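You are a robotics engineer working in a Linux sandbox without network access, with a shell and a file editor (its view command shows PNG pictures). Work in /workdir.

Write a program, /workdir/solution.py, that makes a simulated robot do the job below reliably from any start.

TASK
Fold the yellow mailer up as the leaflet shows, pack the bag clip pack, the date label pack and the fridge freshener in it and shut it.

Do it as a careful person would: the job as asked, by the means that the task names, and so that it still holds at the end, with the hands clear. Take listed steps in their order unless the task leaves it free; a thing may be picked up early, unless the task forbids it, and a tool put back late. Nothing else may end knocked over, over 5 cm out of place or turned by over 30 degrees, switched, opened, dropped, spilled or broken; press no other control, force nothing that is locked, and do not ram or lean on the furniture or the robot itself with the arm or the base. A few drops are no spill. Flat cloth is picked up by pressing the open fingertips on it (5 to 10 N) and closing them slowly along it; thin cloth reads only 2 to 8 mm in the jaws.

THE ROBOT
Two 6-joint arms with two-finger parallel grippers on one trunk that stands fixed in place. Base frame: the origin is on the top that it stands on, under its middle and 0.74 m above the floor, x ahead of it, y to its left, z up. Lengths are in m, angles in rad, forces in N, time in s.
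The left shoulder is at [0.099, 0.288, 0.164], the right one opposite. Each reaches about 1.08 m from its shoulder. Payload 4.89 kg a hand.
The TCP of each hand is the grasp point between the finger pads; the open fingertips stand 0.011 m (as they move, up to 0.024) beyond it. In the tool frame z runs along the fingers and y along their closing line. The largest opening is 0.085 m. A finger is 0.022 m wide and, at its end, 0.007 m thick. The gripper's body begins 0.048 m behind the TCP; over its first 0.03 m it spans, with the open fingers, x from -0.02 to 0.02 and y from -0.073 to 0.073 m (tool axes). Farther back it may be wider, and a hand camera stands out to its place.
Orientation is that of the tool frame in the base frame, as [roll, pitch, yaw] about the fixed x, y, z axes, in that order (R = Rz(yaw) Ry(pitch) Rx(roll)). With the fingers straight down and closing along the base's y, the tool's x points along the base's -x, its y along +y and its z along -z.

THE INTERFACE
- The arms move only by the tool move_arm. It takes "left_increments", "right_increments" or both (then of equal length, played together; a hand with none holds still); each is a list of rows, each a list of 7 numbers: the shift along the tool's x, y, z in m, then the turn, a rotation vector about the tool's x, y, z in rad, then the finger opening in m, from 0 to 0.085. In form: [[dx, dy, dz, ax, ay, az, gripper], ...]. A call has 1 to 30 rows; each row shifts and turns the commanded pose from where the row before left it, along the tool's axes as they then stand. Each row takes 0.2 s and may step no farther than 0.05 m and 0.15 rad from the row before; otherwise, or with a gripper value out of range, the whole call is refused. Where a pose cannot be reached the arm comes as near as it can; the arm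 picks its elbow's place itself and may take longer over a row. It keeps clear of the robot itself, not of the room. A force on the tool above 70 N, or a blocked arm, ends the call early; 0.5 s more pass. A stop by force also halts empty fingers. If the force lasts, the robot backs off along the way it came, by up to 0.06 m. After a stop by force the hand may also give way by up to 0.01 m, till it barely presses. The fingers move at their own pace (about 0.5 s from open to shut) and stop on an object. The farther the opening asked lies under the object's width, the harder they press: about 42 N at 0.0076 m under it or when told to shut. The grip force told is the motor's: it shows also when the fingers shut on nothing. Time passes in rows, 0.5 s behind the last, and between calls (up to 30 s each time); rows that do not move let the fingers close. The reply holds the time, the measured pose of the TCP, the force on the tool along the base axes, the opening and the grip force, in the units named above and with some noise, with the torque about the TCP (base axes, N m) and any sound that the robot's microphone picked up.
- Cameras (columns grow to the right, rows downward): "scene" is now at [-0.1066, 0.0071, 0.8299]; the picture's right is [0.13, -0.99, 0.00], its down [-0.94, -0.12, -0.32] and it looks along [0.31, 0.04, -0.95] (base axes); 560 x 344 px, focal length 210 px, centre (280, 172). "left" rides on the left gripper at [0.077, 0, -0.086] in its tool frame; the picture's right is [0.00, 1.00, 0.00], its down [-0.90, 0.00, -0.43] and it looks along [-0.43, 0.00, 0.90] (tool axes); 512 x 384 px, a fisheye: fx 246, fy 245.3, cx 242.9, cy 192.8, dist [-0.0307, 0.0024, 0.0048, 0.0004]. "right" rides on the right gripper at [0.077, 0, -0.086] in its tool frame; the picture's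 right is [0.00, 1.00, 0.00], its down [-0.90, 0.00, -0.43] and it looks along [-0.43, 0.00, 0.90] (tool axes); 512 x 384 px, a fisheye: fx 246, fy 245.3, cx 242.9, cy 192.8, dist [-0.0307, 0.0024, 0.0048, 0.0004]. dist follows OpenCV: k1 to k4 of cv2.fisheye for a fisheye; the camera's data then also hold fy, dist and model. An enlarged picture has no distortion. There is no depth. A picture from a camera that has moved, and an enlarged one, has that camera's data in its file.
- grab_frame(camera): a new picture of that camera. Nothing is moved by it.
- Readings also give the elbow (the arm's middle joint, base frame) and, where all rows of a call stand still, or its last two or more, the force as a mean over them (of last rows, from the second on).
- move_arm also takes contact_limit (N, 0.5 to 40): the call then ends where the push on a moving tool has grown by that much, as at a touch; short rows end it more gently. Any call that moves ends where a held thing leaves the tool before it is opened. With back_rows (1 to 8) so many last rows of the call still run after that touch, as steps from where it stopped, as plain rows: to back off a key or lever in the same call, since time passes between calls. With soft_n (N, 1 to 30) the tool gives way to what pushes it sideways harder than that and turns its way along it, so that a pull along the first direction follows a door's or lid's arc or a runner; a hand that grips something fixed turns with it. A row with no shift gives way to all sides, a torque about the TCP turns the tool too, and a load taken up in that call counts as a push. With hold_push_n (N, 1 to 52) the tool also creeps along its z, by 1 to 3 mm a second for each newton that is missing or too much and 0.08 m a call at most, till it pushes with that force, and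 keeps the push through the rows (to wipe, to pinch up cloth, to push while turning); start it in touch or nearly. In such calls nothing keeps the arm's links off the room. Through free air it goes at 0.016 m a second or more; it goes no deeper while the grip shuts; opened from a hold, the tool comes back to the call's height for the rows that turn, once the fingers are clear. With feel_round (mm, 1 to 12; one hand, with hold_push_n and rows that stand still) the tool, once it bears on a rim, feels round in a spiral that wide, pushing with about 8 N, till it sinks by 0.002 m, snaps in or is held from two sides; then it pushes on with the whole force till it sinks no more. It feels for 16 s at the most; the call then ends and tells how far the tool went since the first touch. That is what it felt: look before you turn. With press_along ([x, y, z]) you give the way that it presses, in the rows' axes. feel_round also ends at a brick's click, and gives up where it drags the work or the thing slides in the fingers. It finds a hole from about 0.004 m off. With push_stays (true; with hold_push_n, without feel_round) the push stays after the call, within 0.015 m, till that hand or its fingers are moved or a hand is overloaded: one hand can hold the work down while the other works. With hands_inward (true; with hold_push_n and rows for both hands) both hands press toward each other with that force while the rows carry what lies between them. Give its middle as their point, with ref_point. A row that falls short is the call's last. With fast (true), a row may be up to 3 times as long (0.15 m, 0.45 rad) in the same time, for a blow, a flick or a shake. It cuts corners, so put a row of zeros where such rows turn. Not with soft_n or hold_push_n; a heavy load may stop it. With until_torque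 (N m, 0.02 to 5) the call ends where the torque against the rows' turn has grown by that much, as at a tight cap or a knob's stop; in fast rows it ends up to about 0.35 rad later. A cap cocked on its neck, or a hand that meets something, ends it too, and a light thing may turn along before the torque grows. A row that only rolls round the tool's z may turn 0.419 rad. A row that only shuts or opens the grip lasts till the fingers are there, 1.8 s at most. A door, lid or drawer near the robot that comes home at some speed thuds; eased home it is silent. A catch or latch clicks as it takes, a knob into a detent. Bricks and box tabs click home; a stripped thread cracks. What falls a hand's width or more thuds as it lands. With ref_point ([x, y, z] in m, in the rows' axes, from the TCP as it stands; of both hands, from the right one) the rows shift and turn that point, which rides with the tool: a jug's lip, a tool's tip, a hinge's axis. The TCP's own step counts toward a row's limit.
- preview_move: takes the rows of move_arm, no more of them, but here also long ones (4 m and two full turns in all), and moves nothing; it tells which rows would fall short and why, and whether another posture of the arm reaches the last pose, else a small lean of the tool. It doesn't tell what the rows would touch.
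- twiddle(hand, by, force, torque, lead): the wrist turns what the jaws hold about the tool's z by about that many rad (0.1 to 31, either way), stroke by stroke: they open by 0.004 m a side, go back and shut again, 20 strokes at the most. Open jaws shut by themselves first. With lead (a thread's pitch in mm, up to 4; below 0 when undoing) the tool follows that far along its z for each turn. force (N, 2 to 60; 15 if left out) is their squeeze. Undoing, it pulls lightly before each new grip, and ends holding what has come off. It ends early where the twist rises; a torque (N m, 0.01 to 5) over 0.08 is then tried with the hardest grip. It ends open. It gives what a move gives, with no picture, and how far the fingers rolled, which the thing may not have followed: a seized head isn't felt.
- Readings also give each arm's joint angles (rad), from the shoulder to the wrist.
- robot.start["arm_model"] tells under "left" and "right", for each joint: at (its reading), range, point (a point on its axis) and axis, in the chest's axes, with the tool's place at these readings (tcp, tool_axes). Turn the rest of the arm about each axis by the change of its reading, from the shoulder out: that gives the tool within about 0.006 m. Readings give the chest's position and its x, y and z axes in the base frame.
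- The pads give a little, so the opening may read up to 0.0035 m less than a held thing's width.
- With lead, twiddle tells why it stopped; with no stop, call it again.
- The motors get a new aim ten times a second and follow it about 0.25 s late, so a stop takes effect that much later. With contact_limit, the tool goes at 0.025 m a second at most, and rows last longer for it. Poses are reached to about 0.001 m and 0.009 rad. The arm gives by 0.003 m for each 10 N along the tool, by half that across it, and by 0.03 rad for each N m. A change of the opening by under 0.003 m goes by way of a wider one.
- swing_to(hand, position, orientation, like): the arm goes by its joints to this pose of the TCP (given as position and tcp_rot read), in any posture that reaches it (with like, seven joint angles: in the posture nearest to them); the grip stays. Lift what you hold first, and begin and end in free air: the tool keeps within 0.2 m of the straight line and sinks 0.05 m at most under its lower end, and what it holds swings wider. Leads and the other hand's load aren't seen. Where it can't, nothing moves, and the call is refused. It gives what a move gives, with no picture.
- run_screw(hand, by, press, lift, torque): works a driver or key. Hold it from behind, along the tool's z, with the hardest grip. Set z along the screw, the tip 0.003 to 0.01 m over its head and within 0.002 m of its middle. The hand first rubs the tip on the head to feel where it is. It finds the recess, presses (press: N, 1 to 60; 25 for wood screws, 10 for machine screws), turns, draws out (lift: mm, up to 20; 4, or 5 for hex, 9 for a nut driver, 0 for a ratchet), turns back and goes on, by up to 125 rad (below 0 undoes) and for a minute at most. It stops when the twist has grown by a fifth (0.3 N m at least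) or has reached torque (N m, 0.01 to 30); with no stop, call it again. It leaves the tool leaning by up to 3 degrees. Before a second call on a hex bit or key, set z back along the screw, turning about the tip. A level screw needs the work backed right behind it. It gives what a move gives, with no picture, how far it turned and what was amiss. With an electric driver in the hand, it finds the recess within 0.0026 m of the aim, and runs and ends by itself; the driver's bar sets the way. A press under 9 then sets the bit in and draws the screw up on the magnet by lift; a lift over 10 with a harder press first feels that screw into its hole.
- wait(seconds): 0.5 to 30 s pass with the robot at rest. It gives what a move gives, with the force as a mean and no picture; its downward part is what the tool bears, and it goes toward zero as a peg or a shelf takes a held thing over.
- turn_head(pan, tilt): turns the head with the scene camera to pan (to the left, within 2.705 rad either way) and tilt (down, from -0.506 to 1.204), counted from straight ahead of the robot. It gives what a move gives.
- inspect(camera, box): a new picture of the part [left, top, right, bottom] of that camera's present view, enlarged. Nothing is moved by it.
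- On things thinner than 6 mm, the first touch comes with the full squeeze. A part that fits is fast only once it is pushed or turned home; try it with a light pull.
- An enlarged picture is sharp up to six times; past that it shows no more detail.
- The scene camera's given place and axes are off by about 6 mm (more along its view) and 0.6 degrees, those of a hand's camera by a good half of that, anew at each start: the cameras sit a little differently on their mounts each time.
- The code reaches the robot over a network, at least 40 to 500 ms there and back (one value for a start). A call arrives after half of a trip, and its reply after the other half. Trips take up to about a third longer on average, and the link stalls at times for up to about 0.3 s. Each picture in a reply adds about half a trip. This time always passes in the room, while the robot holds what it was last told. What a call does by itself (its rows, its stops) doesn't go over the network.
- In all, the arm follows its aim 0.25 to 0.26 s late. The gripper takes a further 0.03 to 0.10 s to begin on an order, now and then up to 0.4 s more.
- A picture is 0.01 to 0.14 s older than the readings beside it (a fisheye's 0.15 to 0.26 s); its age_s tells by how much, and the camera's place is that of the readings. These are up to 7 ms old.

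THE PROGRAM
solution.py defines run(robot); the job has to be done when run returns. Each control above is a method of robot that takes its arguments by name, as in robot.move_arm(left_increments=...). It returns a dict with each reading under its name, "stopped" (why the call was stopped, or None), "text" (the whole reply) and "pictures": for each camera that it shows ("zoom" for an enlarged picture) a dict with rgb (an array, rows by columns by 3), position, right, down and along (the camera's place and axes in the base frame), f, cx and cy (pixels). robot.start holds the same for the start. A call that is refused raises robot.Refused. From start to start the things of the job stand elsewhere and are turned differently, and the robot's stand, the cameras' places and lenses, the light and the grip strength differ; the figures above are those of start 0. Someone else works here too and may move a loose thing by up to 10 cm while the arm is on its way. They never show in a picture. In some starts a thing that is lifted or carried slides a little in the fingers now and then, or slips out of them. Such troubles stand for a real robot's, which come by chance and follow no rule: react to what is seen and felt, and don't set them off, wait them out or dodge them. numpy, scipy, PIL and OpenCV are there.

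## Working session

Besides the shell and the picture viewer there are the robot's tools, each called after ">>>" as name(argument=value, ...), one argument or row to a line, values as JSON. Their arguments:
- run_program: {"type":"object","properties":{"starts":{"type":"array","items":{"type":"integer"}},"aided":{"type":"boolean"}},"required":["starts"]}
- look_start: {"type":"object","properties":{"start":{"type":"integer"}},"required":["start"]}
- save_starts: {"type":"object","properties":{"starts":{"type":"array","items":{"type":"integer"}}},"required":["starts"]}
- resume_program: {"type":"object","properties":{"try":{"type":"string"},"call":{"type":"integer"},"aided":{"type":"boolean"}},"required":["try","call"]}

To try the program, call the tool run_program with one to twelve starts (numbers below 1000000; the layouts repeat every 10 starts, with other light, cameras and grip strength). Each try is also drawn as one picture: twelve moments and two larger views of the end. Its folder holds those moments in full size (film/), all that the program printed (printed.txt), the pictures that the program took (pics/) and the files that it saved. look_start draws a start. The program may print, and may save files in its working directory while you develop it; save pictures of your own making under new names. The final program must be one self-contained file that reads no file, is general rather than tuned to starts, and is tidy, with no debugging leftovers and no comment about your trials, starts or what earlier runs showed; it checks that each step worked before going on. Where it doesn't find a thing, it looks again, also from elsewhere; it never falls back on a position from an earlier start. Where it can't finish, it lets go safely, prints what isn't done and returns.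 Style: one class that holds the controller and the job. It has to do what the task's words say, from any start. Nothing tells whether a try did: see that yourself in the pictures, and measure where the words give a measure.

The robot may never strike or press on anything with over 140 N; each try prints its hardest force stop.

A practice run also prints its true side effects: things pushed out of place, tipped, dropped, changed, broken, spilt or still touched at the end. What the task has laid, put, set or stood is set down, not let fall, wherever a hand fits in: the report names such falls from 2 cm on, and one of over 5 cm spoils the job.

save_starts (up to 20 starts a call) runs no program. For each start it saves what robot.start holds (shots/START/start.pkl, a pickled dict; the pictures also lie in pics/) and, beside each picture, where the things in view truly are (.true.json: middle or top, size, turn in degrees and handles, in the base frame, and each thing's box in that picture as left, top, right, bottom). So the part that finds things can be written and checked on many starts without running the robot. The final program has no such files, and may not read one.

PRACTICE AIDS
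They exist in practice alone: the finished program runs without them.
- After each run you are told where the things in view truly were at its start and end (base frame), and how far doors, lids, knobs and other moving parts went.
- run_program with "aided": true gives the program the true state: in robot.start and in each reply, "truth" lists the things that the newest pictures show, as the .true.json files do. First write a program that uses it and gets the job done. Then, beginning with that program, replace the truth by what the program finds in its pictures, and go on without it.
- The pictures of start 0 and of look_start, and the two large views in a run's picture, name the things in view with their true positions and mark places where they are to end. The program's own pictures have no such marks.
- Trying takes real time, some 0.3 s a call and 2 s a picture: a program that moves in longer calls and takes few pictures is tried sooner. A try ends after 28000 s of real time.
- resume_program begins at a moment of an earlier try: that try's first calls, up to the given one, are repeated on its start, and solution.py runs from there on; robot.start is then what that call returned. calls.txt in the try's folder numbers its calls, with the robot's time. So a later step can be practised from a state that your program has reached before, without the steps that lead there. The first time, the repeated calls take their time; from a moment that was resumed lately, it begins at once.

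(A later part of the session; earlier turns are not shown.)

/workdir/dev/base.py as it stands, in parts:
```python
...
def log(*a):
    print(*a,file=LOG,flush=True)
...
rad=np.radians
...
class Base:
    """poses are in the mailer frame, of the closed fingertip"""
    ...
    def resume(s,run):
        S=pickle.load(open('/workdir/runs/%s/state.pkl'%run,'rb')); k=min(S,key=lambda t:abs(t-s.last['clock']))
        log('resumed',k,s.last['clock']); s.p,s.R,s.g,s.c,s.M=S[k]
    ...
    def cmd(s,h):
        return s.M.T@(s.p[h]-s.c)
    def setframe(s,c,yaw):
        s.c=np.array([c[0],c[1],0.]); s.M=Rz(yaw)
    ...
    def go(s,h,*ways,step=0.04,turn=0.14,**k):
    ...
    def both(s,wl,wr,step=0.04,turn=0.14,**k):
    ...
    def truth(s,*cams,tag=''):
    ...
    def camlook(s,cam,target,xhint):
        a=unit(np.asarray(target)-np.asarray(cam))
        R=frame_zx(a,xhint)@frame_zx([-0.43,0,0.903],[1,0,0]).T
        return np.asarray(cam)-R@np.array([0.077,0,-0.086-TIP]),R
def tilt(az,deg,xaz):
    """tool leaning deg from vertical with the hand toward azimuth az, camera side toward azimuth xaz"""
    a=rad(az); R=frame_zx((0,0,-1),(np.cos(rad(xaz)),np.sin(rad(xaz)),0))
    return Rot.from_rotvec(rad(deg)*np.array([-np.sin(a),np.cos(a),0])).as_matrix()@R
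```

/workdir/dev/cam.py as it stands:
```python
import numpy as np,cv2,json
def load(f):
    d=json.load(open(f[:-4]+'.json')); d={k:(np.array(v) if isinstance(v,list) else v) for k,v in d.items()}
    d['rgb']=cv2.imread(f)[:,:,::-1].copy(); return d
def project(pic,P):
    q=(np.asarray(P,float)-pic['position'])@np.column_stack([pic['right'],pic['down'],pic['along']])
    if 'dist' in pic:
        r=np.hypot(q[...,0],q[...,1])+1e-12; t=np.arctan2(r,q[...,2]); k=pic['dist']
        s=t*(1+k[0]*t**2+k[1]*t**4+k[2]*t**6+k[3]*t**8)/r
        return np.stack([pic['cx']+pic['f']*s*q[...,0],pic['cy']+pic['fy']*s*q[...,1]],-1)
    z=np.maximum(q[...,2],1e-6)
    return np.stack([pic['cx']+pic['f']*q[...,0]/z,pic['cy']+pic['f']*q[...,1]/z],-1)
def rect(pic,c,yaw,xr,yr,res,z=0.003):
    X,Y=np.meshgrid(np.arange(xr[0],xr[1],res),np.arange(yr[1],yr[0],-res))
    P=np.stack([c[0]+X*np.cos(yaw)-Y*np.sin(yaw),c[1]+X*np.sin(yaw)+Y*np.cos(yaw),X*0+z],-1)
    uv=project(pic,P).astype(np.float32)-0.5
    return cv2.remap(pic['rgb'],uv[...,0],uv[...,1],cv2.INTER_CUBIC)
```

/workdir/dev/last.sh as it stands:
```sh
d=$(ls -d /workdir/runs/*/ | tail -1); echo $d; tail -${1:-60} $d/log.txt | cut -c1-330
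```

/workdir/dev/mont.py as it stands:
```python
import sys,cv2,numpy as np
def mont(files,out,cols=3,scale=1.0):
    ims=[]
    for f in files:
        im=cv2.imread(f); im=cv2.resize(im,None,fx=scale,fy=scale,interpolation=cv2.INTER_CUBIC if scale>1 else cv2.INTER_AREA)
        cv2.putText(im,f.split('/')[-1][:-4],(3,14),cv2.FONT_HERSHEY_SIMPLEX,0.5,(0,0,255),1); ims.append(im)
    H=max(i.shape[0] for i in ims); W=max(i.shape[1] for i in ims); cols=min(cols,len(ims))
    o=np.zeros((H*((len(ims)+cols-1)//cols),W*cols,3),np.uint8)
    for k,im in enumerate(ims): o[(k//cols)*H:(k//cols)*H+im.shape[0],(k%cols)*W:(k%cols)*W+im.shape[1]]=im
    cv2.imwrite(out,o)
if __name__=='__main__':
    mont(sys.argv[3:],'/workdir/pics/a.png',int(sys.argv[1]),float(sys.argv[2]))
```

>>> resume_program(
  try="015_start5",
  call=31,
  aided=true,
)

```text
start 5: the program ran to its end; ended at 104 s after 24 calls; force stops 0; side effects: kit box is still touched; picture: runs/016_start5/film.png
truly, at the start (base frame, m): yellow mailer middle [0.193, -0.019, 0.002], turned -72.0 degrees; bag clip pack middle [0.088, 0.272, 0.009], turned -177.0 degrees; yellow mailer inside top [0.197, -0.018, 0.003], turned -72.0 degrees; date label pack middle [0.251, 0.233, 0.008], turned -133.0 degrees; fridge freshener middle [0.109, -0.266, 0.009], turned -61.0 degrees; yellow mailer right lid wing middle [0.405, -0.077, 0.002], turned to 0.0 degrees (shut 90.0, open 0.0); yellow mailer tuck flap middle [0.453, 0.063, 0.002], turned to -0.0 degrees (shut 90.0, open 0.0); yellow mailer lid middle [0.369, 0.037, 0.002], turned to -0.0 degrees (shut 90.0, open 0.0); yellow mailer right back ear middle [0.318, -0.111, 0.002], turned to 0.0 degrees (shut 90.0, open 0.0); yellow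 mailer back wall middle [0.282, 0.009, 0.002], turned to -0.0 degrees (shut 90.0, open 0.0); yellow mailer left lid wing middle [0.333, 0.15, 0.002], turned to 0.0 degrees (shut 90.0, open 0.0); yellow mailer right wall top middle [0.248, -0.19, 0.002], turned to 0.0 degrees (shut 90.0, open 0.0); yellow mailer right outer wall middle [0.236, -0.152, 0.002], turned to -0.0 degrees (shut 90.0, open 0.0); yellow mailer right inner wall middle [0.26, -0.228, 0.002], turned to 0.0 degrees (shut 90.0, open 0.0); mailer leaflet middle [0.427, -0.448, 0.133], turned -101.0 degrees; yellow mailer left back ear middle [0.243, 0.128, 0.002], turned to 0.0 degrees (shut 90.0, open 0.0)
truly, at the end (base frame, m): yellow mailer middle [0.256, -0.008, 0.002], turned -76.0 degrees; bag clip pack middle [0.088, 0.272, 0.009], turned -177.0 degrees; yellow mailer inside top [0.26, -0.007, 0.003], turned -76.0 degrees; date label pack middle [0.298, 0.246, 0.008], turned -131.0 degrees; fridge freshener middle [0.109, -0.266, 0.009], turned -61.0 degrees; yellow mailer back wall middle [0.346, 0.014, 0.002], turned to 0.1 degrees (shut 90.0, open 0.0); yellow mailer front wall middle [0.17, -0.03, 0.018], turned to 27.5 degrees (shut 90.0, open 0.0); yellow mailer right back ear middle [0.375, -0.108, 0.002], turned to 0.3 degrees (shut 90.0, open 0.0); yellow mailer right front ear middle [0.201, -0.151, 0.018], turned to 0.1 degrees (shut 90.0, open 0.0); yellow mailer right outer wall middle [0.289, -0.144, 0.002], turned to 0.2 degrees (shut 90.0, open 0.0); yellow mailer right wall top middle [0.299, -0.183, 0.002], turned to 0.6 degrees (shut 90.0, open 0.0); yellow mailer lid middle [0.435, 0.036, 0.002], turned to -0.1 degrees (shut 90.0, open 0.0); yellow mailer right lid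 wing middle [0.463, -0.08, 0.002], turned to 0.0 degrees (shut 90.0, open 0.0); yellow mailer right inner wall middle [0.308, -0.221, 0.002], turned to -0.0 degrees (shut 90.0, open 0.0); yellow mailer left back ear middle [0.315, 0.135, 0.002], turned to 0.2 degrees (shut 90.0, open 0.0); yellow mailer left front ear middle [0.141, 0.092, 0.018], turned to 0.1 degrees (shut 90.0, open 0.0)
truly, parts that move: yellow mailer right lid wing turns from 90 (shut) to 0 (open) degrees: 0 at the start, 0 to 0 on the way, 0 at the end; yellow mailer tuck flap turns from 90 (shut) to 0 (open) degrees: -0 at the start, -0 to -0 on the way, -0 at the end; yellow mailer lid turns from 90 (shut) to 0 (open) degrees: -0 at the start, -0.1 to -0 on the way, -0.1 at the end; yellow mailer right back ear turns from 90 (shut) to 0 (open) degrees: 0 at the start, 0 to 0.3 on the way, 0.3 at the end; yellow mailer back wall turns from 90 (shut) to 0 (open) degrees: -0 at the start, -0 to 0.1 on the way, 0.1 at the end; yellow mailer left lid wing turns from 90 (shut) to 0 (open) degrees: 0 at the start, 0 to 0 on the way, 0 at the end; yellow mailer right wall top turns from 90 (shut) to 0 (open) degrees: 0 at the start, 0 to 0.8 on the way, 0.6 at the end; yellow mailer right outer wall turns from 90 (shut) to 0 (open) degrees: -0 at the start, -0 to 0.2 on the way, 0.2 at the end
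```

```bash
cd /workdir; sh dev/last.sh
```

```text
/workdir/runs/016_start5/
resumed 52.3 52.3
55.0 r [  54.7 -100.5   50.2] err [-0.3 -0.8  2.5] 0.005 F [ 2.4 -8.5  7. ] w 0.0
56.7 r [ 54.5 -95.8  53.6] err [-0.5 -0.5  2.9] 0.005 F [ 0.3 -7.3  4.7] w 0.0
TRUTH held60 M[0. 4. 2.]/-76.0/t0 fw=57 rwt=1
58.7 r [  53.8 -123.1   36.3] err [-1.2  1.9  1.3] 0.009 F [ 0.3 -0.7 -0.1] w 0.0
TRUTH free M[0. 4. 2.]/-76.0/t0 fw=28 rwt=1
61.8 r [ 53.9 -60.9  62.3] err [-1.1  3.6  2.6] 0.007 F [ 0.7 -0.8  0.6] w 0.0
TRUTH held90 M[0. 4. 2.]/-76.0/t0 fw=28 rwt=1
64.5 r [  55.3 -122.5   34.8] err [ 0.3  2.5 -0.2] 0.011 F [-0.3 -0.1  0. ] w 0.0
TRUTH free M[0. 4. 2.]/-76.0/t0 fw=28 rwt=1
67.9 r [ 53.7 -41.7  58.7] err [-1.3  1.5  2.2] 0.006 F [ 0.4 -0.3 -0.2] w 0.0
TRUTH held110 M[0. 4. 2.]/-76.0/t0 fw=28 rwt=1
71.0 r [  56.6 -123.7   34.8] err [ 1.6  1.3 -0.2] 0.009 F [-0.8  0.5  0.3] w 0.0
TRUTH free M[-0.  3.  2.]/-76.0/t0 fw=28 rwt=1
74.8 r [ 53.2 -23.8  49.6] err [-1.8  0.5  3.4] 0.009 F [-0.3 -0.  -0.4] w 0.0
TRUTH held130 M[-0.  3.  2.]/-76.0/t0 fw=28 rwt=1
78.2 r [  55.1 -124.1   35.4] err [0.1 0.9 0.4] 0.010 F [-0.6 -0.3 -0.4] w 0.0
TRUTH free M[-0.  3.  2.]/-76.0/t0 fw=28 rwt=1
82.5 r [53.  -9.5 32.9] err [-2.   0.5  2.8] 0.009 F [ 1.2  0.8 -0.2] w 0.0
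TRUTH held150 M[-0.  3.  2.]/-76.0/t0 fw=28 rwt=1
86.3 r [  54.  -123.1   36. ] err [-1.   1.9  1. ] 0.009 F [ 0.4 -0.  -0.3] w 0.0
TRUTH free M[-0.  3.  2.]/-76.0/t0 fw=28 rwt=1
TRUTH later M[-0.  3.  2.]/-76.0/t0 fw=28 rwt=1
```

```bash
cd /workdir
cat > dev/t1.py <<'E'
def run(robot):
    b=Base(robot); b.resume('016_start5')
    b.setframe((0.256,-0.008),rad(-75.7))
    h=0.0565;L=0.073;x=0.055
    n=np.array((0,np.cos(rad(30)),np.sin(rad(30))))
    def Q(a,r=0.06):
        a=rad(a); e=np.array((x,-h-r*np.cos(a)-0.0015*np.sin(a),0.0015+r*np.sin(a)-0.0015*np.cos(a)))
        return e-0.011*n
    b.go('right',((x,-0.14,0.035),),((x,-0.14,0.02),tilt(-90,30,90)))
    b.go('right',((x,-0.125,0.02),),((x,-0.112,0.035),),(Q(55),),step=0.005)
    for top in (60,90,120,150):
        b.go('right',*[(Q(a),) for a in range(60,top+1,10)],*[(None,)]*3,step=0.02)
        b.truth('left',tag='held%d'%top)
        b.go('right',*[(Q(a),) for a in range(top,59,-10)],((x,-0.135,0.025),),step=0.02)
        b.truth('left',tag='free')
    robot.wait(seconds=10)
    b.truth('left',tag='later')
    b.go('right',((x,-0.135,0.15),))
    b.go('left',(b.cmd('left')+(0,0,0.15),))
    b.setframe((0,0),0)
    b.go('right',((0.3,-0.05,0.25),tilt(0,0,180),0.0))
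    p,R=b.camlook((0.3,0.25,0.3),(0.3,-0.05,0.3),(0,0,1))
    b.go('left',((0.3,0.2,0.25),),(p,R,0.085))
    for xa,g in ((180,0),(-90,0),(-90,0.04),(-90,0.085)):
        b.go('right',((0.3,-0.05,0.25),tilt(0,0,xa),g),(None,),(None,),(None,))
        robot.inspect(camera='left',box=[163,112,323,272])
E
cat dev/base.py dev/t1.py > solution.py; head -37 runs/016_start5/calls.txt | tail -6
```

```text
32 55.0 s move_arm
33 56.7 s move_arm
34 57.0 s grab_frame
35 58.7 s move_arm
36 59.1 s grab_frame
37 61.8 s move_arm
```

>>> resume_program(
  try="016_start5",
  call=35,
  aided=true,
)

```text
start 5: the program ran to its end; ended at 127 s after 32 calls; force stops 0; side effects: none; picture: runs/017_start5/film.png
truly, at the start (base frame, m): yellow mailer middle [0.193, -0.019, 0.002], turned -72.0 degrees; bag clip pack middle [0.088, 0.272, 0.009], turned -177.0 degrees; yellow mailer inside top [0.197, -0.018, 0.003], turned -72.0 degrees; date label pack middle [0.251, 0.233, 0.008], turned -133.0 degrees; fridge freshener middle [0.109, -0.266, 0.009], turned -61.0 degrees; yellow mailer right lid wing middle [0.405, -0.077, 0.002], turned to 0.0 degrees (shut 90.0, open 0.0); yellow mailer tuck flap middle [0.453, 0.063, 0.002], turned to -0.0 degrees (shut 90.0, open 0.0); yellow mailer lid middle [0.369, 0.037, 0.002], turned to -0.0 degrees (shut 90.0, open 0.0); yellow mailer right back ear middle [0.318, -0.111, 0.002], turned to 0.0 degrees (shut 90.0, open 0.0); yellow mailer back wall middle [0.282, 0.009, 0.002], turned to -0.0 degrees (shut 90.0, open 0.0); yellow mailer left lid wing middle [0.333, 0.15, 0.002], turned to 0.0 degrees (shut 90.0, open 0.0); yellow mailer right wall top middle [0.248, -0.19, 0.002], turned to 0.0 degrees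 (shut 90.0, open 0.0); yellow mailer right outer wall middle [0.236, -0.152, 0.002], turned to -0.0 degrees (shut 90.0, open 0.0); yellow mailer right inner wall middle [0.26, -0.228, 0.002], turned to 0.0 degrees (shut 90.0, open 0.0); mailer leaflet middle [0.427, -0.448, 0.133], turned -101.0 degrees; yellow mailer left back ear middle [0.243, 0.128, 0.002], turned to 0.0 degrees (shut 90.0, open 0.0)
truly, at the end (base frame, m): yellow mailer middle [0.254, -0.008, 0.002], turned -76.0 degrees; bag clip pack middle [0.088, 0.272, 0.009], turned -177.0 degrees; yellow mailer inside top [0.258, -0.007, 0.003], turned -76.0 degrees; date label pack middle [0.298, 0.246, 0.008], turned -131.0 degrees; fridge freshener middle [0.109, -0.266, 0.009], turned -61.0 degrees; yellow mailer left back ear middle [0.313, 0.136, 0.002], turned to 0.2 degrees (shut 90.0, open 0.0); yellow mailer front wall middle [0.192, -0.023, 0.037], turned to 78.0 degrees (shut 90.0, open 0.0); yellow mailer right front ear middle [0.219, -0.145, 0.035], turned to -8.3 degrees (shut 90.0, open 0.0); yellow mailer left front ear middle [0.159, 0.097, 0.035], turned to -8.3 degrees (shut 90.0, open 0.0); yellow mailer left outer wall middle [0.221, 0.128, 0.002], turned to 0.0 degrees (shut 90.0, open 0.0); yellow mailer left wall top middle [0.211, 0.167, 0.002], turned to 0.4 degrees (shut 90.0, open 0.0); yellow mailer left lid wing middle [0.405, 0.152, 0.002], turned to 0.1 degrees (shut 90.0, open 0.0); yellow mailer back wall middle [0.345, 0.014, 0.002], turned to 0.0 degrees (shut 90.0, open 0.0); yellow mailer left inner wall middle [0.202, 0.205, 0.002], turned to 0.1 degrees (shut 90.0, open 0.0); yellow mailer right back ear middle [0.373, -0.108, 0.002], turned to 0.3 degrees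 (shut 90.0, open 0.0); yellow mailer right outer wall middle [0.288, -0.144, 0.002], turned to -0.0 degrees (shut 90.0, open 0.0)
truly, parts that move: yellow mailer right lid wing turns from 90 (shut) to 0 (open) degrees: 0 at the start, 0 to 0 on the way, 0 at the end; yellow mailer tuck flap turns from 90 (shut) to 0 (open) degrees: -0 at the start, -0 to -0 on the way, -0 at the end; yellow mailer lid turns from 90 (shut) to 0 (open) degrees: -0 at the start, -0.1 to -0 on the way, -0.1 at the end; yellow mailer right back ear turns from 90 (shut) to 0 (open) degrees: 0 at the start, 0 to 0.3 on the way, 0.3 at the end; yellow mailer back wall turns from 90 (shut) to 0 (open) degrees: -0 at the start, -0 to 0.1 on the way, 0 at the end; yellow mailer left lid wing turns from 90 (shut) to 0 (open) degrees: 0 at the start, 0 to 0.1 on the way, 0.1 at the end; yellow mailer right wall top turns from 90 (shut) to 0 (open) degrees: 0 at the start, 0 to 0.8 on the way, 0.6 at the end; yellow mailer right outer wall turns from 90 (shut) to 0 (open) degrees: -0 at the start, -0 to 0.2 on the way, -0 at the end
```

```bash
cd /workdir; sh dev/last.sh
```

```text
/workdir/runs/017_start5/
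resumed 58.7 58.7
62.2 r [  54.9 -138.4   21.3] err [-0.1  1.6  1.3] 0.009 F [-0.  -0.4  0.3] w 0.0
65.1 r [  54.8 -100.7   45. ] err [-0.2  0.9  0.8] 0.007 F [ 0.2 -1.3 -2.9] w 0.0
66.8 r [ 55.2 -96.6  47.8] err [0.2 0.7 0.6] 0.004 F [-1.3 -2.6 -2.3] w 0.0
TRUTH held60 M[0. 1. 2.]/-76.0/t0 fw=61 rwt=1
69.1 r [  56.6 -133.8   24.6] err [ 1.6  1.2 -0.4] 0.010 F [ 0.2 -1.1 -1. ] w 0.0
TRUTH free M[0. 1. 2.]/-76.0/t0 fw=31 rwt=1
72.3 r [ 56.1 -67.2  58.1] err [1.1 0.4 2.1] 0.005 F [ 0.5 -3.  -2.2] w 0.0
TRUTH held90 M[0. 0. 2.]/-76.0/t0 fw=90 rwt=1
75.2 r [  54.2 -134.1   26.3] err [-0.8  0.9  1.3] 0.010 F [-0.   0.3 -0.1] w 0.0
TRUTH free M[0. 0. 2.]/-76.0/t0 fw=46 rwt=1
79.1 r [ 53.6 -38.4  51.2] err [-1.4 -1.   2.5] 0.009 F [ 1.5 -2.5  1. ] w 0.0
TRUTH held120 M[0. 0. 2.]/-76.0/t0 fw=118 rwt=1
82.5 r [  55.1 -133.4   25.9] err [0.1 1.6 0.9] 0.010 F [-0.6 -0.   0.4] w 0.0
TRUTH free M[0. 0. 2.]/-76.0/t0 fw=63 rwt=1
87.0 r [ 53.9 -15.4  32.2] err [-1.1 -0.6  4.9] 0.010 F [ 1.2 -8.2  7.3] w 0.0
TRUTH held150 M[0. 0. 2.]/-76.0/t0 fw=146 lfe=-24 rfe=-24 rwt=1
91.0 r [  55.9 -133.    25.8] err [0.9 2.  0.8] 0.010 F [-0.1 -0.6 -0.8] w 0.0
TRUTH free M[0. 0. 2.]/-76.0/t0 fw=78 lfe=-8 rfe=-8 rwt=1
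TRUTH later M[0. 0. 2.]/-76.0/t0 fw=78 lfe=-8 rfe=-8 rwt=1
104.7 r [  53.5 -136.1  152.3] err [-1.5 -1.1  2.3] 0.009 F [-0.4 -0.2  1.1] w 0.0
106.4 l [ 56.1  29.4 143.6] err [ 2.3 -0.3 -3.4] 0.004 F [-0.5  0.8  0.2] w 0.0001
108.2 r [172.1 -83.6 172.9] err [-127.9  -33.6  -77.1] 2.276 F [ 0.2 -0.3  0. ] w 0.0 right hand out of reach, approached as far as the arm can: row 5 (row 5: joint 6 at its end (1 is at the shoulder); short by 0.006 m and 0.07 rad)
114.3 l [302.6 117.9 272.9] err [ 2.6  0.6 -5. ] 0.011 F [ 0.8 -0.2  0. ] w 0.0852
115.4 r [172.2 -82.7 172.7] err [-127.8  -32.7  -77.3] 2.270 F [-0.3 -0.1 -0.1] w 0.0 right hand out of reach, approached as far as the arm can: row 1 (row 1: joint 6 at its end (1 is at the shoulder); short by 0.01 m and 0.122 rad)
121.1 r [298.2 -50.2 252. ] err [-1.8 -0.2  2. ] 0.006 F [ 0.  -0.4  0. ] w 0.0
123.5 r [298.2 -50.2 251.9] err [-1.8 -0.2  1.9] 0.006 F [ 0.7 -0.1 -0.1] w 0.04
126.2 r [298.2 -50.2 251.9] err [-1.8 -0.2  1.9] 0.006 F [-0.2 -0.6 -1.1] w 0.0853
```

```bash
cd /workdir
python3 - <<'E'
import sys,glob; sys.path.insert(0,'dev')
from cam import *
fs=sorted(glob.glob('runs/017_start5/pics/*zoom.png'))
ims=[]
res=0.0004
for f in fs[1:]:
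    p=load(f)
    X,Z=np.meshgrid(np.arange(-0.09,0.09,res),np.arange(0.2,-0.02,-res))
    P=np.stack([0.2982+X,X*0-0.0502,0.252+Z],-1)
    uv=project(p,P).astype(np.float32)-0.5
    im=cv2.remap(p['rgb'],uv[...,0],uv[...,1],cv2.INTER_CUBIC)
    im=(255*(im/255.)**0.6).astype('u1')
    for x in np.arange(-0.08,0.09,0.02):
        u=int(round((x+0.09)/res)); im[::4,u]=(255,0,0); cv2.putText(im,'%d'%round(x*1000),(u+2,12),0,0.4,(255,0,0),1)
    for z in np.arange(0,0.2,0.02):
        v=int(round((0.2-z)/res)); im[v,::4]=(255,0,0); cv2.putText(im,'%d'%round(z*1000),(2,v-2),0,0.4,(255,0,0),1)
    ims.append(im)
cv2.imwrite('pics/a.png',np.hstack(ims)[...,::-1])
E
```

```text
(no output)
```

View /workdir/pics/a.png

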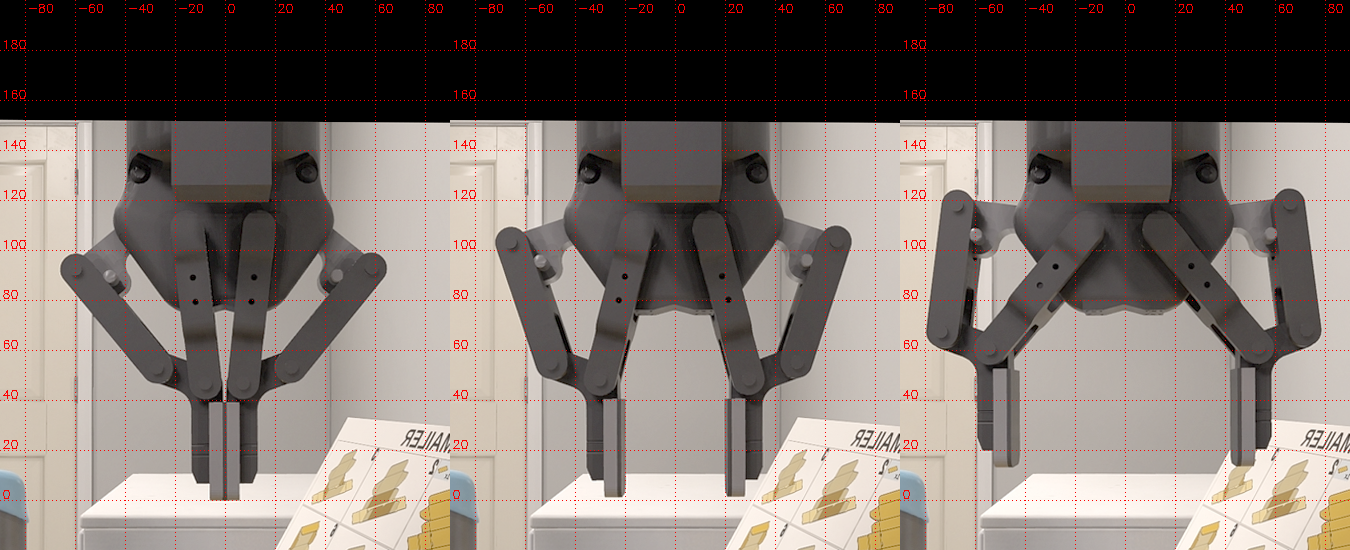

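```bash
cd /workdir
grep -n "" runs/017_start5/calls.txt | sed -n '52,58p' | tr '\n' ';'
cat > dev/t1.py <<'E'
def run(robot):
    b=Base(robot); b.resume('017_start5')
    b.setframe((0.254,-0.008),rad(-75.7))
    b.both([((-0.05,0.1,0.1),),((-0.06,0.19,0.05),tilt(180,10,180))],[((0.055,-0.135,0.15),),((0.1,0.1,0.15),),((0.06,0.19,0.05),tilt(0,10,0))])
    b.both([((-0.06,0.19,0.01),)],[((0.06,0.19,0.01),)])
    b.both([((-0.06,0.19,0.0),)],[((0.06,0.19,0.0),)],step=0.005)
    b.both([((-0.06,0.08,0.0),)],[((0.06,0.08,0.0),)],step=0.01)
    b.truth('scene')
    for y in (0.05,0.02):
        b.both([((-0.06,y,0.0),)],[((0.06,y,0.0),)],step=0.005)
        b.truth('scene')
    robot.inspect(camera='scene',box=[200,140,340,260])
E
cat dev/base.py dev/t1.py > solution.py
```

```text
52:52 91.0 s move_arm;53:53 91.4 s grab_frame;54:54 102.5 s wait;55:55 102.8 s grab_frame;56:56 104.7 s move_arm;57:57 106.4 s move_arm;58:58 108.2 s move_arm;
```

>>> resume_program(
  try="017_start5",
  call=53,
  aided=true,
)

```text
start 5: the program ran to its end; ended at 109 s after 10 calls; force stops 0; side effects: kit box front is still touched; kit box lid is still touched; picture: runs/018_start5/film.png
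truly, at the start (base frame, m): yellow mailer middle [0.193, -0.019, 0.002], turned -72.0 degrees; bag clip pack middle [0.088, 0.272, 0.009], turned -177.0 degrees; yellow mailer inside top [0.197, -0.018, 0.003], turned -72.0 degrees; date label pack middle [0.251, 0.233, 0.008], turned -133.0 degrees; fridge freshener middle [0.109, -0.266, 0.009], turned -61.0 degrees; yellow mailer right lid wing middle [0.405, -0.077, 0.002], turned to 0.0 degrees (shut 90.0, open 0.0); yellow mailer tuck flap middle [0.453, 0.063, 0.002], turned to -0.0 degrees (shut 90.0, open 0.0); yellow mailer lid middle [0.369, 0.037, 0.002], turned to -0.0 degrees (shut 90.0, open 0.0); yellow mailer right back ear middle [0.318, -0.111, 0.002], turned to 0.0 degrees (shut 90.0, open 0.0); yellow mailer back wall middle [0.282, 0.009, 0.002], turned to -0.0 degrees (shut 90.0, open 0.0); yellow mailer left lid wing middle [0.333, 0.15, 0.002], turned to 0.0 degrees (shut 90.0, open 0.0); yellow mailer right wall top middle [0.248, -0.19, 0.002], turned to 0.0 degrees (shut 90.0, open 0.0); yellow mailer right outer wall middle [0.236, -0.152, 0.002], turned to -0.0 degrees (shut 90.0, open 0.0); yellow mailer right inner wall middle [0.26, -0.228, 0.002], turned to 0.0 degrees (shut 90.0, open 0.0); mailer leaflet middle [0.427, -0.448, 0.133], turned -101.0 degrees; yellow mailer left back ear middle [0.243, 0.128, 0.002], turned to 0.0 degrees (shut 90.0, open 0.0)
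truly, at the end (base frame, m): yellow mailer middle [0.119, -0.048, 0.002], turned -72.0 degrees; bag clip pack middle [0.088, 0.272, 0.009], turned -177.0 degrees; yellow mailer inside top [0.123, -0.047, 0.004], turned -72.0 degrees; date label pack middle [0.298, 0.246, 0.008], turned -131.0 degrees; fridge freshener middle [0.107, -0.266, 0.009], turned -64.0 degrees; yellow mailer right lid wing middle [0.331, -0.104, 0.002], turned to 1.0 degrees (shut 90.0, open 0.0); yellow mailer lid middle [0.294, 0.009, 0.001], turned to 0.1 degrees (shut 90.0, open 0.0); yellow mailer left lid wing middle [0.257, 0.122, 0.002], turned to 1.4 degrees (shut 90.0, open 0.0); yellow mailer right back ear middle [0.244, -0.139, 0.002], turned to 0.7 degrees (shut 90.0, open 0.0); yellow mailer back wall middle [0.207, -0.019, 0.002], turned to 0.5 degrees (shut 90.0, open 0.0); yellow mailer left back ear middle [0.167, 0.1, 0.002], turned to 1.4 degrees (shut 90.0, open 0.0); yellow mailer tuck flap middle [0.378, 0.036, 0.002], turned to 0.6 degrees (shut 90.0, open 0.0); yellow mailer right outer wall middle [0.162, -0.181, 0.002], turned to 0.1 degrees (shut 90.0, open 0.0); yellow mailer left outer wall middle [0.076, 0.085, 0.002], turned to 0.0 degrees (shut 90.0, open 0.0); yellow mailer right wall top middle [0.174, -0.219, 0.002], turned to -0.0 degrees (shut 90.0, open 0.0); yellow mailer left wall top middle [0.063, 0.123, 0.002], turned to 0.2 degrees (shut 90.0, open 0.0)
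truly, parts that move: yellow mailer right lid wing turns from 90 (shut) to 0 (open) degrees: 0 at the start, 0 to 1 on the way, 1 at the end; yellow mailer tuck flap turns from 90 (shut) to 0 (open) degrees: -0 at the start, -0 to 0.6 on the way, 0.6 at the end; yellow mailer lid turns from 90 (shut) to 0 (open) degrees: -0 at the start, -0.1 to 0.1 on the way, 0.1 at the end; yellow mailer right back ear turns from 90 (shut) to 0 (open) degrees: 0 at the start, 0 to 0.7 on the way, 0.7 at the end; yellow mailer back wall turns from 90 (shut) to 0 (open) degrees: -0 at the start, -0.1 to 0.5 on the way, 0.5 at the end; yellow mailer left lid wing turns from 90 (shut) to 0 (open) degrees: 0 at the start, 0 to 1.4 on the way, 1.4 at the end; yellow mailer right wall top turns from 90 (shut) to 0 (open) degrees: 0 at the start, 0 to 0.8 on the way, -0 at the end; yellow mailer right outer wall turns from 90 (shut) to 0 (open) degrees: -0 at the start, -0 to 0.2 on the way, 0.1 at the end
```

```bash
cd /workdir; sh dev/last.sh;  python3 dev/mont.py 3 1 $(ls runs/018_start5/pics/*.png | tail -2)
```

```text
/workdir/runs/018_start5/
resumed 91.0 91.4
97.1 l [-59.  192.1  45.1] err [ 1.   2.1 -4.9] 0.004 F [0.4 0.3 0. ] w 0.0001
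97.1 r [ 60.3 190.3  51.3] err [0.3 0.3 1.3] 0.005 F [0.1 0.1 0.5] w 0.0
98.3 l [-58.6 191.5   5.8] err [ 1.4  1.5 -4.2] 0.004 F [-0.8 -0.4 -0.3] w 0.0001
98.3 r [ 59.4 192.5  14.2] err [-0.6  2.5  4.2] 0.008 F [-0.1 -0.4  0.2] w 0.0
99.7 l [-58.5 191.5   4. ] err [1.5 1.5 4. ] 0.004 F [-1.1 -2.9 20.2] w 0.0001
99.7 r [ 59.9 192.3   4.4] err [-0.1  2.3  4.4] 0.009 F [-0.1 -0.2  3.3] w 0.0
102.8 l [-56.9  84.1   3.8] err [3.1 4.1 3.8] 0.012 F [-1.9  9.1 21.6] w 0.0001
102.8 r [60.4 83.4  4.3] err [0.4 3.4 4.3] 0.011 F [1.2 1.8 5.7] w 0.0
TRUTH  M[  4. -88.   2.]/-73.0/t0 lbe=1 llw=1 rbe=1 rlw=1 tf=1
105.5 l [-57.9  54.4   3.9] err [2.1 4.4 3.9] 0.012 F [ 0.7  8.9 20.8] w 0.0001
105.5 r [59.6 52.6  4.4] err [-0.4  2.6  4.4] 0.011 F [-2.1  1.1  4.3] w 0.0
TRUTH  M[   4. -117.    2.]/-73.0/t0 lbe=1 llw=1 rbe=1 rlw=1 tf=1
108.1 l [-58.2  24.2   4.1] err [1.8 4.2 4.1] 0.011 F [-1.3  8.2 18.8] w 0.0001
108.1 r [59.7 24.   4.1] err [-0.3  4.   4.1] 0.014 F [0.6 4.3 8. ] w 0.0
TRUTH  M[   5. -141.    2.]/-72.0/t1 lbe=1 llw=1 rbe=1 rfe=-8 rlw=1 tf=1
```

View /workdir/pics/a.png

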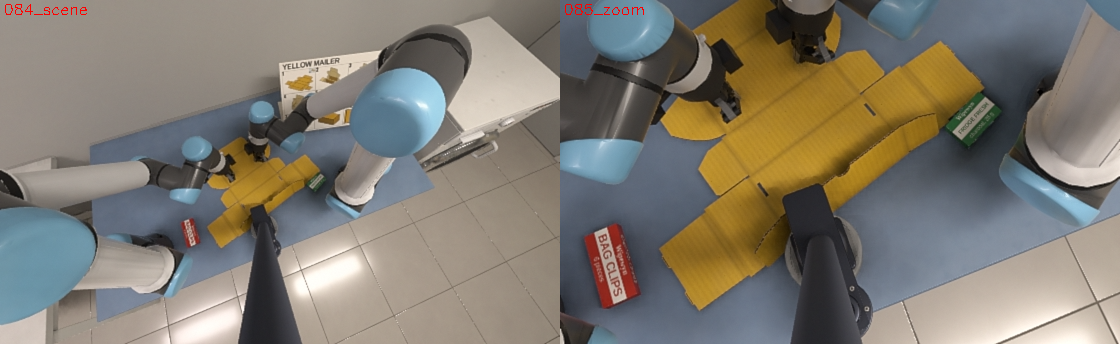

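```bash
cd /workdir
cat > dev/kin.py <<'E'
import numpy as np
UP=np.array([0.,0.,1.])
A2,A3,D4,D5,D6=0.425,0.392,0.134,0.100,0.242
BASE=np.array([0.06,-0.42,0.164])
LO=np.array([-2.967,-1.658,0.035,-1.152,-2.967,-3.054]); HI=np.array([2.967,1.955,2.862,4.765,2.967,3.054])
MIR=np.array([1.,-1.,1.])
def cross(a,b):
    return np.array([a[1]*b[2]-a[2]*b[1],a[2]*b[0]-a[0]*b[2],a[0]*b[1]-a[1]*b[0]])
def ik(h,tcp,R):
    m=MIR if h=='left' else 1.0
    z,x=R[:,2]*m,R[:,0]*m
    W=tcp*m-D6*z-BASE
    d=np.hypot(W[0],W[1])
    if d<=D4+1e-3: return None
    q1=np.arctan2(W[1],W[0])-np.arcsin(D4/d); q1=(q1+np.pi)%(2*np.pi)-np.pi
    u=np.array([np.cos(q1),np.sin(q1),0]); n=np.array([-u[1],u[0],0])
    a=cross(z,n); a/=np.linalg.norm(a)+1e-12
    P=W-D5*a; r,hh=P@u,P[2]
    c=(r*r+hh*hh-A2*A2-A3*A3)/(2*A2*A3)
    if abs(c)>=1: return None
    q3=np.arccos(c); q2=np.arctan2(r,hh)-np.arctan2(A3*np.sin(q3),A2+A3*c)
    q4=(q2+q3+np.pi/2-np.arctan2(a@u,a[2])-LO[3]+0.18)%(2*np.pi)+LO[3]-0.18
    return np.array([q1,q2,q3,q4,np.arccos(np.clip(z@n,-1,1)),np.arctan2(-x@cross(z,a),-x@a)])
def fk(h,q):
    m=MIR if h=='left' else 1.0
    u=np.array([np.cos(q[0]),np.sin(q[0]),0]); n=np.array([-u[1],u[0],0])
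    lean=lambda t: np.sin(t)*u+np.cos(t)*UP
    e=BASE+A2*lean(q[1]); w=e+A3*lean(q[1]+q[2]); a=lean(q[1]+q[2]-q[3]+np.pi/2)
    z=np.sin(q[4])*cross(n,a)+np.cos(q[4])*n
    x=-np.cos(q[5])*a-np.sin(q[5])*cross(z,a)
    W=w+D4*n+D5*a
    z,x=z*m,x*m
    return (W*m+D6*z),np.column_stack([x,cross(z,x),z]),(n*m,e*m,w*m,a*m,W*m,BASE*m)
NAMES='column shoulder upper elbow fore w1 w2 w3 body knuck fing1 fing2 cam'.split()
def capsules(h,q,g=0.0):
    t,R,(n,e,w,a,W,B)=fk(h,q); x,y,z=R.T; o=g/2
    C=[(B-0.10*UP,B+0.02*UP,0.06),(B+0.038*n,B+0.158*n,0.06),(B+0.138*n,B+0.138*n+(e-B)*0.94,0.05),(e+0.027*n,e+0.147*n,0.055),
       (e+0.007*n,w+0.007*n,0.038),(w-0.006*n,w+0.134*n,0.04),(W-0.12*a,W,0.04),(W-0.02*z,W+0.07*z,0.04),
       (W+0.07*z,t-0.09*z,0.04),(t-0.07*z-(0.05+o*0.3)*y,t-0.07*z+(0.05+o*0.3)*y,0.018),
       (t+0.012*z+(o+0.002)*y,t-0.035*z+(o+0.018)*y,0.012),(t+0.012*z-(o+0.002)*y,t-0.035*z-(o+0.018)*y,0.012),(t-0.10*z+0.04*x,t-0.10*z+0.08*x,0.022)]
    return np.array([c[0] for c in C]),np.array([c[1] for c in C]),np.array([c[2] for c in C])
def gaps(A,B):
    p,d1=A[0][:,None],(A[1]-A[0])[:,None]; q,d2=B[0][None],(B[1]-B[0])[None]
    r=p-q; a=(d1*d1).sum(-1)+1e-12; e=(d2*d2).sum(-1)+1e-12; b=(d1*d2).sum(-1); c=(d1*r).sum(-1); f=(d2*r).sum(-1)
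    s=np.clip((b*f-c*e)/np.maximum(a*e-b*b,1e-12),0,1); t=np.clip((b*s+f)/e,0,1); s=np.clip((b*t-c)/a,0,1)
    return np.linalg.norm(r+d1*s[...,None]-d2*t[...,None],axis=-1)-A[2][:,None]-B[2][None]
MAST=(np.array([[0,0,0.05],[-0.09,0,0.11],[0.0,0,0.12]]),np.array([[0,0,0.06],[0.045,0,0.11],[-0.13,0,0.8]]),np.array([0.05,0.028,0.024]))
SELF=np.array([[ (j>=5 and i<=2) or (j>=8 and i in (3,4)) or (j==4 and i<=1) for j in range(13)] for i in range(13)])
def clear(h,q,g=0.0,other=None):
    C=capsules(h,q,g); out={}
    G=np.where(SELF,gaps(C,C),9); i,j=np.unravel_index(G.argmin(),G.shape); out['self']=(G.min(),NAMES[i]+'-'+NAMES[j])
    G=gaps(C,MAST); i,j=np.unravel_index(G.argmin(),G.shape); out['mast']=(G.min(),NAMES[i]+'-%d'%j)
    if other is not None:
        G=gaps(C,other); i,j=np.unravel_index(G.argmin(),G.shape); out['other']=(G.min(),NAMES[i]+'-'+NAMES[j])
    l=np.minimum(q-LO,HI-q); out['lim']=(l.min(),'j%d'%(l.argmin()+1))
    return out
E
python3 - <<'E'
import sys,pickle; sys.path.insert(0,'/workdir/dev')
from kin import *
from scipy.spatial.transform import Rotation as Rot
np.set_printoptions(precision=3,suppress=True)
for h,p,r,q in (('right',[0.1678,-0.181,0.161],[1.803,-1.28,-2.403],[-0.112,0.106,2.377,0.988,1.073,-0.25]),('right',[0.1352,0.1791,0.2434],[-0.021,-1.419,-0.722],[0.78,0.714,1.545,-0.583,0.159,-1.262]),('left',[0.6557,0.4571,0.3163],[3.141,0,-3.142],[-0.288,0.213,1.41,1.625,1.571,-0.288])):
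    k=ik(h,np.array(p),Rot.from_euler('xyz',r).as_matrix()); print(k-q,fk(h,k)[0]-p,clear(h,k,0.085,capsules('left',np.array([-0.288,0.213,1.41,1.625,1.571,-0.288]),0.085)))
E
cat > dev/t1.py <<'E'
def run(robot):
    b=Base(robot)
    rng=np.random.default_rng(0); out=[]
    def probe(h,targets):
        for p,R in targets:
            ways=[(p,R,None)]
            rows,_=b.rows(h,ways,step=0.15,turn=0.5)
            r=robot.preview_move(**{h+'_increments':rows})
            out.append((h,b.p[h].copy(),b.R[h].copy(),rows,b.last['left_joint angles'],b.last['right_joint angles'],b.g[h],r['text']))
            pickle.dump(out,open('probe.pkl','wb'))
    b.both([((0.5,0.55,0.35),tilt(0,0,180),0.0)],[((0.3,-0.15,0.15),tilt(0,0,180),0.0)])
    T=[]
    for i in range(45):
        a=rng.uniform(-0.5,2.2); d=rng.uniform(0.1,0.22)
        T.append(((0.06+d*np.cos(a),-0.42+d*np.sin(a),rng.uniform(0,0.1)),tilt(rng.uniform(0,360),rng.uniform(0,35),rng.uniform(90,270))))
    for i in range(40):
        T.append(((rng.uniform(-0.05,0.15),rng.uniform(-0.1,0.05),rng.uniform(0,0.3)),tilt(rng.uniform(120,240),rng.uniform(0,50),rng.uniform(90,270))))
    probe('right',T)
    b.both([((0.26,0.06,0.06),tilt(90,10,90),0.0)],[((0.3,-0.15,0.1),tilt(0,0,200),0.0)])
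    T=[((0.26+rng.uniform(-0.07,0.07),rng.uniform(0.0,0.08),rng.uniform(0.03,0.2)),tilt(rng.uniform(0,360),rng.uniform(0,30),rng.uniform(130,290))) for i in range(30)]
    probe('right',T)
    log(out[0][-1]); log(out[50][-1]); log(out[-1][-1])
E
cat dev/base.py dev/t1.py > solution.py
```

```text
[ 0.001  0.001 -0.001 -0.001  0.     0.002] [ 0. -0. -0.] {'self': (np.float64(0.007118267385683382), 'shoulder-fing2'), 'mast': (np.float64(0.164567983581851), 'fing1-1'), 'other': (np.float64(0.34243605696062107), 'fing1-shoulder'), 'lim': (np.float64(0.4860572874304361), 'j3')}
[ 0.     0.001 -0.002 -0.001 -0.    -0.002] [-0. -0. -0.] {'self': (np.float64(0.13281893276046888), 'fore-body'), 'mast': (np.float64(0.13367143307312115), 'knuck-1'), 'other': (np.float64(0.021207772252741952), 'fing1-upper'), 'lim': (np.float64(0.5684435206275971), 'j4')}
[-0.     0.001  0.001 -0.     0.    -0.001] [0. 0. 0.] {'self': (np.float64(0.0981218301183655), 'fore-body'), 'mast': (np.float64(0.1923829698790733), 'shoulder-1'), 'other': (np.float64(-0.12), 'column-column'), 'lim': (np.float64(1.3756994387348567), 'j3')}
```

>>> run_program(
  starts=[2],
  aided=true,
)

```text
start 2: the program ran to its end; ended at 51 s after 117 calls; force stops 0; side effects: none; picture: runs/019_start2/film.png
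truly, at the start (base frame, m): yellow mailer middle [0.201, -0.021, 0.002], turned 77.0 degrees; bag clip pack middle [0.32, -0.263, 0.009], turned 91.0 degrees; yellow mailer inside top [0.197, -0.02, 0.003], turned 77.0 degrees; date label pack middle [0.007, -0.228, 0.008], turned 171.0 degrees; fridge freshener middle [0.165, 0.285, 0.009], turned -110.0 degrees; yellow mailer right front ear middle [0.319, 0.08, 0.002], turned to -0.0 degrees (shut 90.0, open 0.0); yellow mailer right inner wall middle [0.25, 0.192, 0.002], turned to 0.0 degrees (shut 90.0, open 0.0); yellow mailer right wall top middle [0.242, 0.154, 0.002], turned to 0.0 degrees (shut 90.0, open 0.0); yellow mailer front wall middle [0.292, -0.042, 0.002], turned to -0.0 degrees (shut 90.0, open 0.0); yellow mailer right outer wall middle [0.233, 0.115, 0.002], turned to -0.0 degrees (shut 90.0, open 0.0)
truly, at the end (base frame, m): yellow mailer middle [0.201, -0.021, 0.002], turned 77.0 degrees; bag clip pack middle [0.32, -0.263, 0.009], turned 91.0 degrees; yellow mailer inside top [0.197, -0.02, 0.003], turned 77.0 degrees; date label pack middle [0.007, -0.228, 0.008], turned 171.0 degrees; fridge freshener middle [0.165, 0.285, 0.009], turned -110.0 degrees; yellow mailer right outer wall middle [0.233, 0.115, 0.002], turned to -0.0 degrees (shut 90.0, open 0.0); yellow mailer right front ear middle [0.319, 0.08, 0.002], turned to -0.0 degrees (shut 90.0, open 0.0); yellow mailer right wall top middle [0.242, 0.154, 0.002], turned to 0.0 degrees (shut 90.0, open 0.0); yellow mailer left front ear middle [0.262, -0.164, 0.002], turned to -0.0 degrees (shut 90.0, open 0.0); yellow mailer front wall middle [0.292, -0.042, 0.002], turned to -0.0 degrees (shut 90.0, open 0.0); yellow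 mailer right inner wall middle [0.25, 0.192, 0.002], turned to 0.0 degrees (shut 90.0, open 0.0); yellow mailer right back ear middle [0.14, 0.121, 0.002], turned to 0.0 degrees (shut 90.0, open 0.0); yellow mailer left outer wall middle [0.17, -0.158, 0.002], turned to -0.0 degrees (shut 90.0, open 0.0); yellow mailer back wall middle [0.11, 0.0, 0.002], turned to -0.0 degrees (shut 90.0, open 0.0); yellow mailer left wall top middle [0.161, -0.197, 0.002], turned to 0.0 degrees (shut 90.0, open 0.0); yellow mailer left inner wall middle [0.152, -0.235, 0.002], turned to 0.0 degrees (shut 90.0, open 0.0)
truly, parts that move: yellow mailer right front ear turns from 90 (shut) to 0 (open) degrees: -0 at the start, -0 to -0 on the way, -0 at the end; yellow mailer right inner wall turns from 90 (shut) to 0 (open) degrees: 0 at the start, 0 to 0 on the way, 0 at the end; yellow mailer right wall top turns from 90 (shut) to 0 (open) degrees: 0 at the start, 0 to 0 on the way, 0 at the end; yellow mailer front wall turns from 90 (shut) to 0 (open) degrees: -0 at the start, -0 to -0 on the way, -0 at the end; yellow mailer right outer wall turns from 90 (shut) to 0 (open) degrees: -0 at the start, -0 to -0 on the way, -0 at the end; yellow mailer left front ear turns from 90 (shut) to 0 (open) degrees: -0 at the start, -0 to -0 on the way, -0 at the end; yellow mailer left outer wall turns from 90 (shut) to 0 (open) degrees: -0 at the start, -0 to -0 on the way, -0 at the end; yellow mailer left wall top turns from 90 (shut) to 0 (open) degrees: 0 at the start, 0 to 0 on the way, 0 at the end
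```

```bash
cd /workdir; sh dev/last.sh
```

```text
/workdir/runs/019_start2/
3.1 l [500.2 549.4 350.4] err [ 0.2 -0.6  0.4] 0.004 F [1.  0.5 0. ] w 0.0
3.1 r [ 299.2 -148.8  150.6] err [-0.8  1.2  0.6] 0.002 F [-1.3  1.   0.1] w 0.0003
39.1 l [260.1  58.5  60.6] err [ 0.1 -1.5  0.6] 0.007 F [ 0.4 -0.7  0.4] w 0.0
39.1 r [ 300.4 -150.1  101.1] err [ 0.4 -0.1  1.1] 0.004 F [ 0.9 -0.7  0.5] w 0.0003
right hand would fall short: row 3 (row 3: the arm would meet the robot's body; short by 0.056 m and 0.279 rad; no clear posture reaches the last pose from here; it does with the tool turned by [-0.192, -0.122, 0.122] rad about the base axes)
every row is in reach
every row is in reach
```

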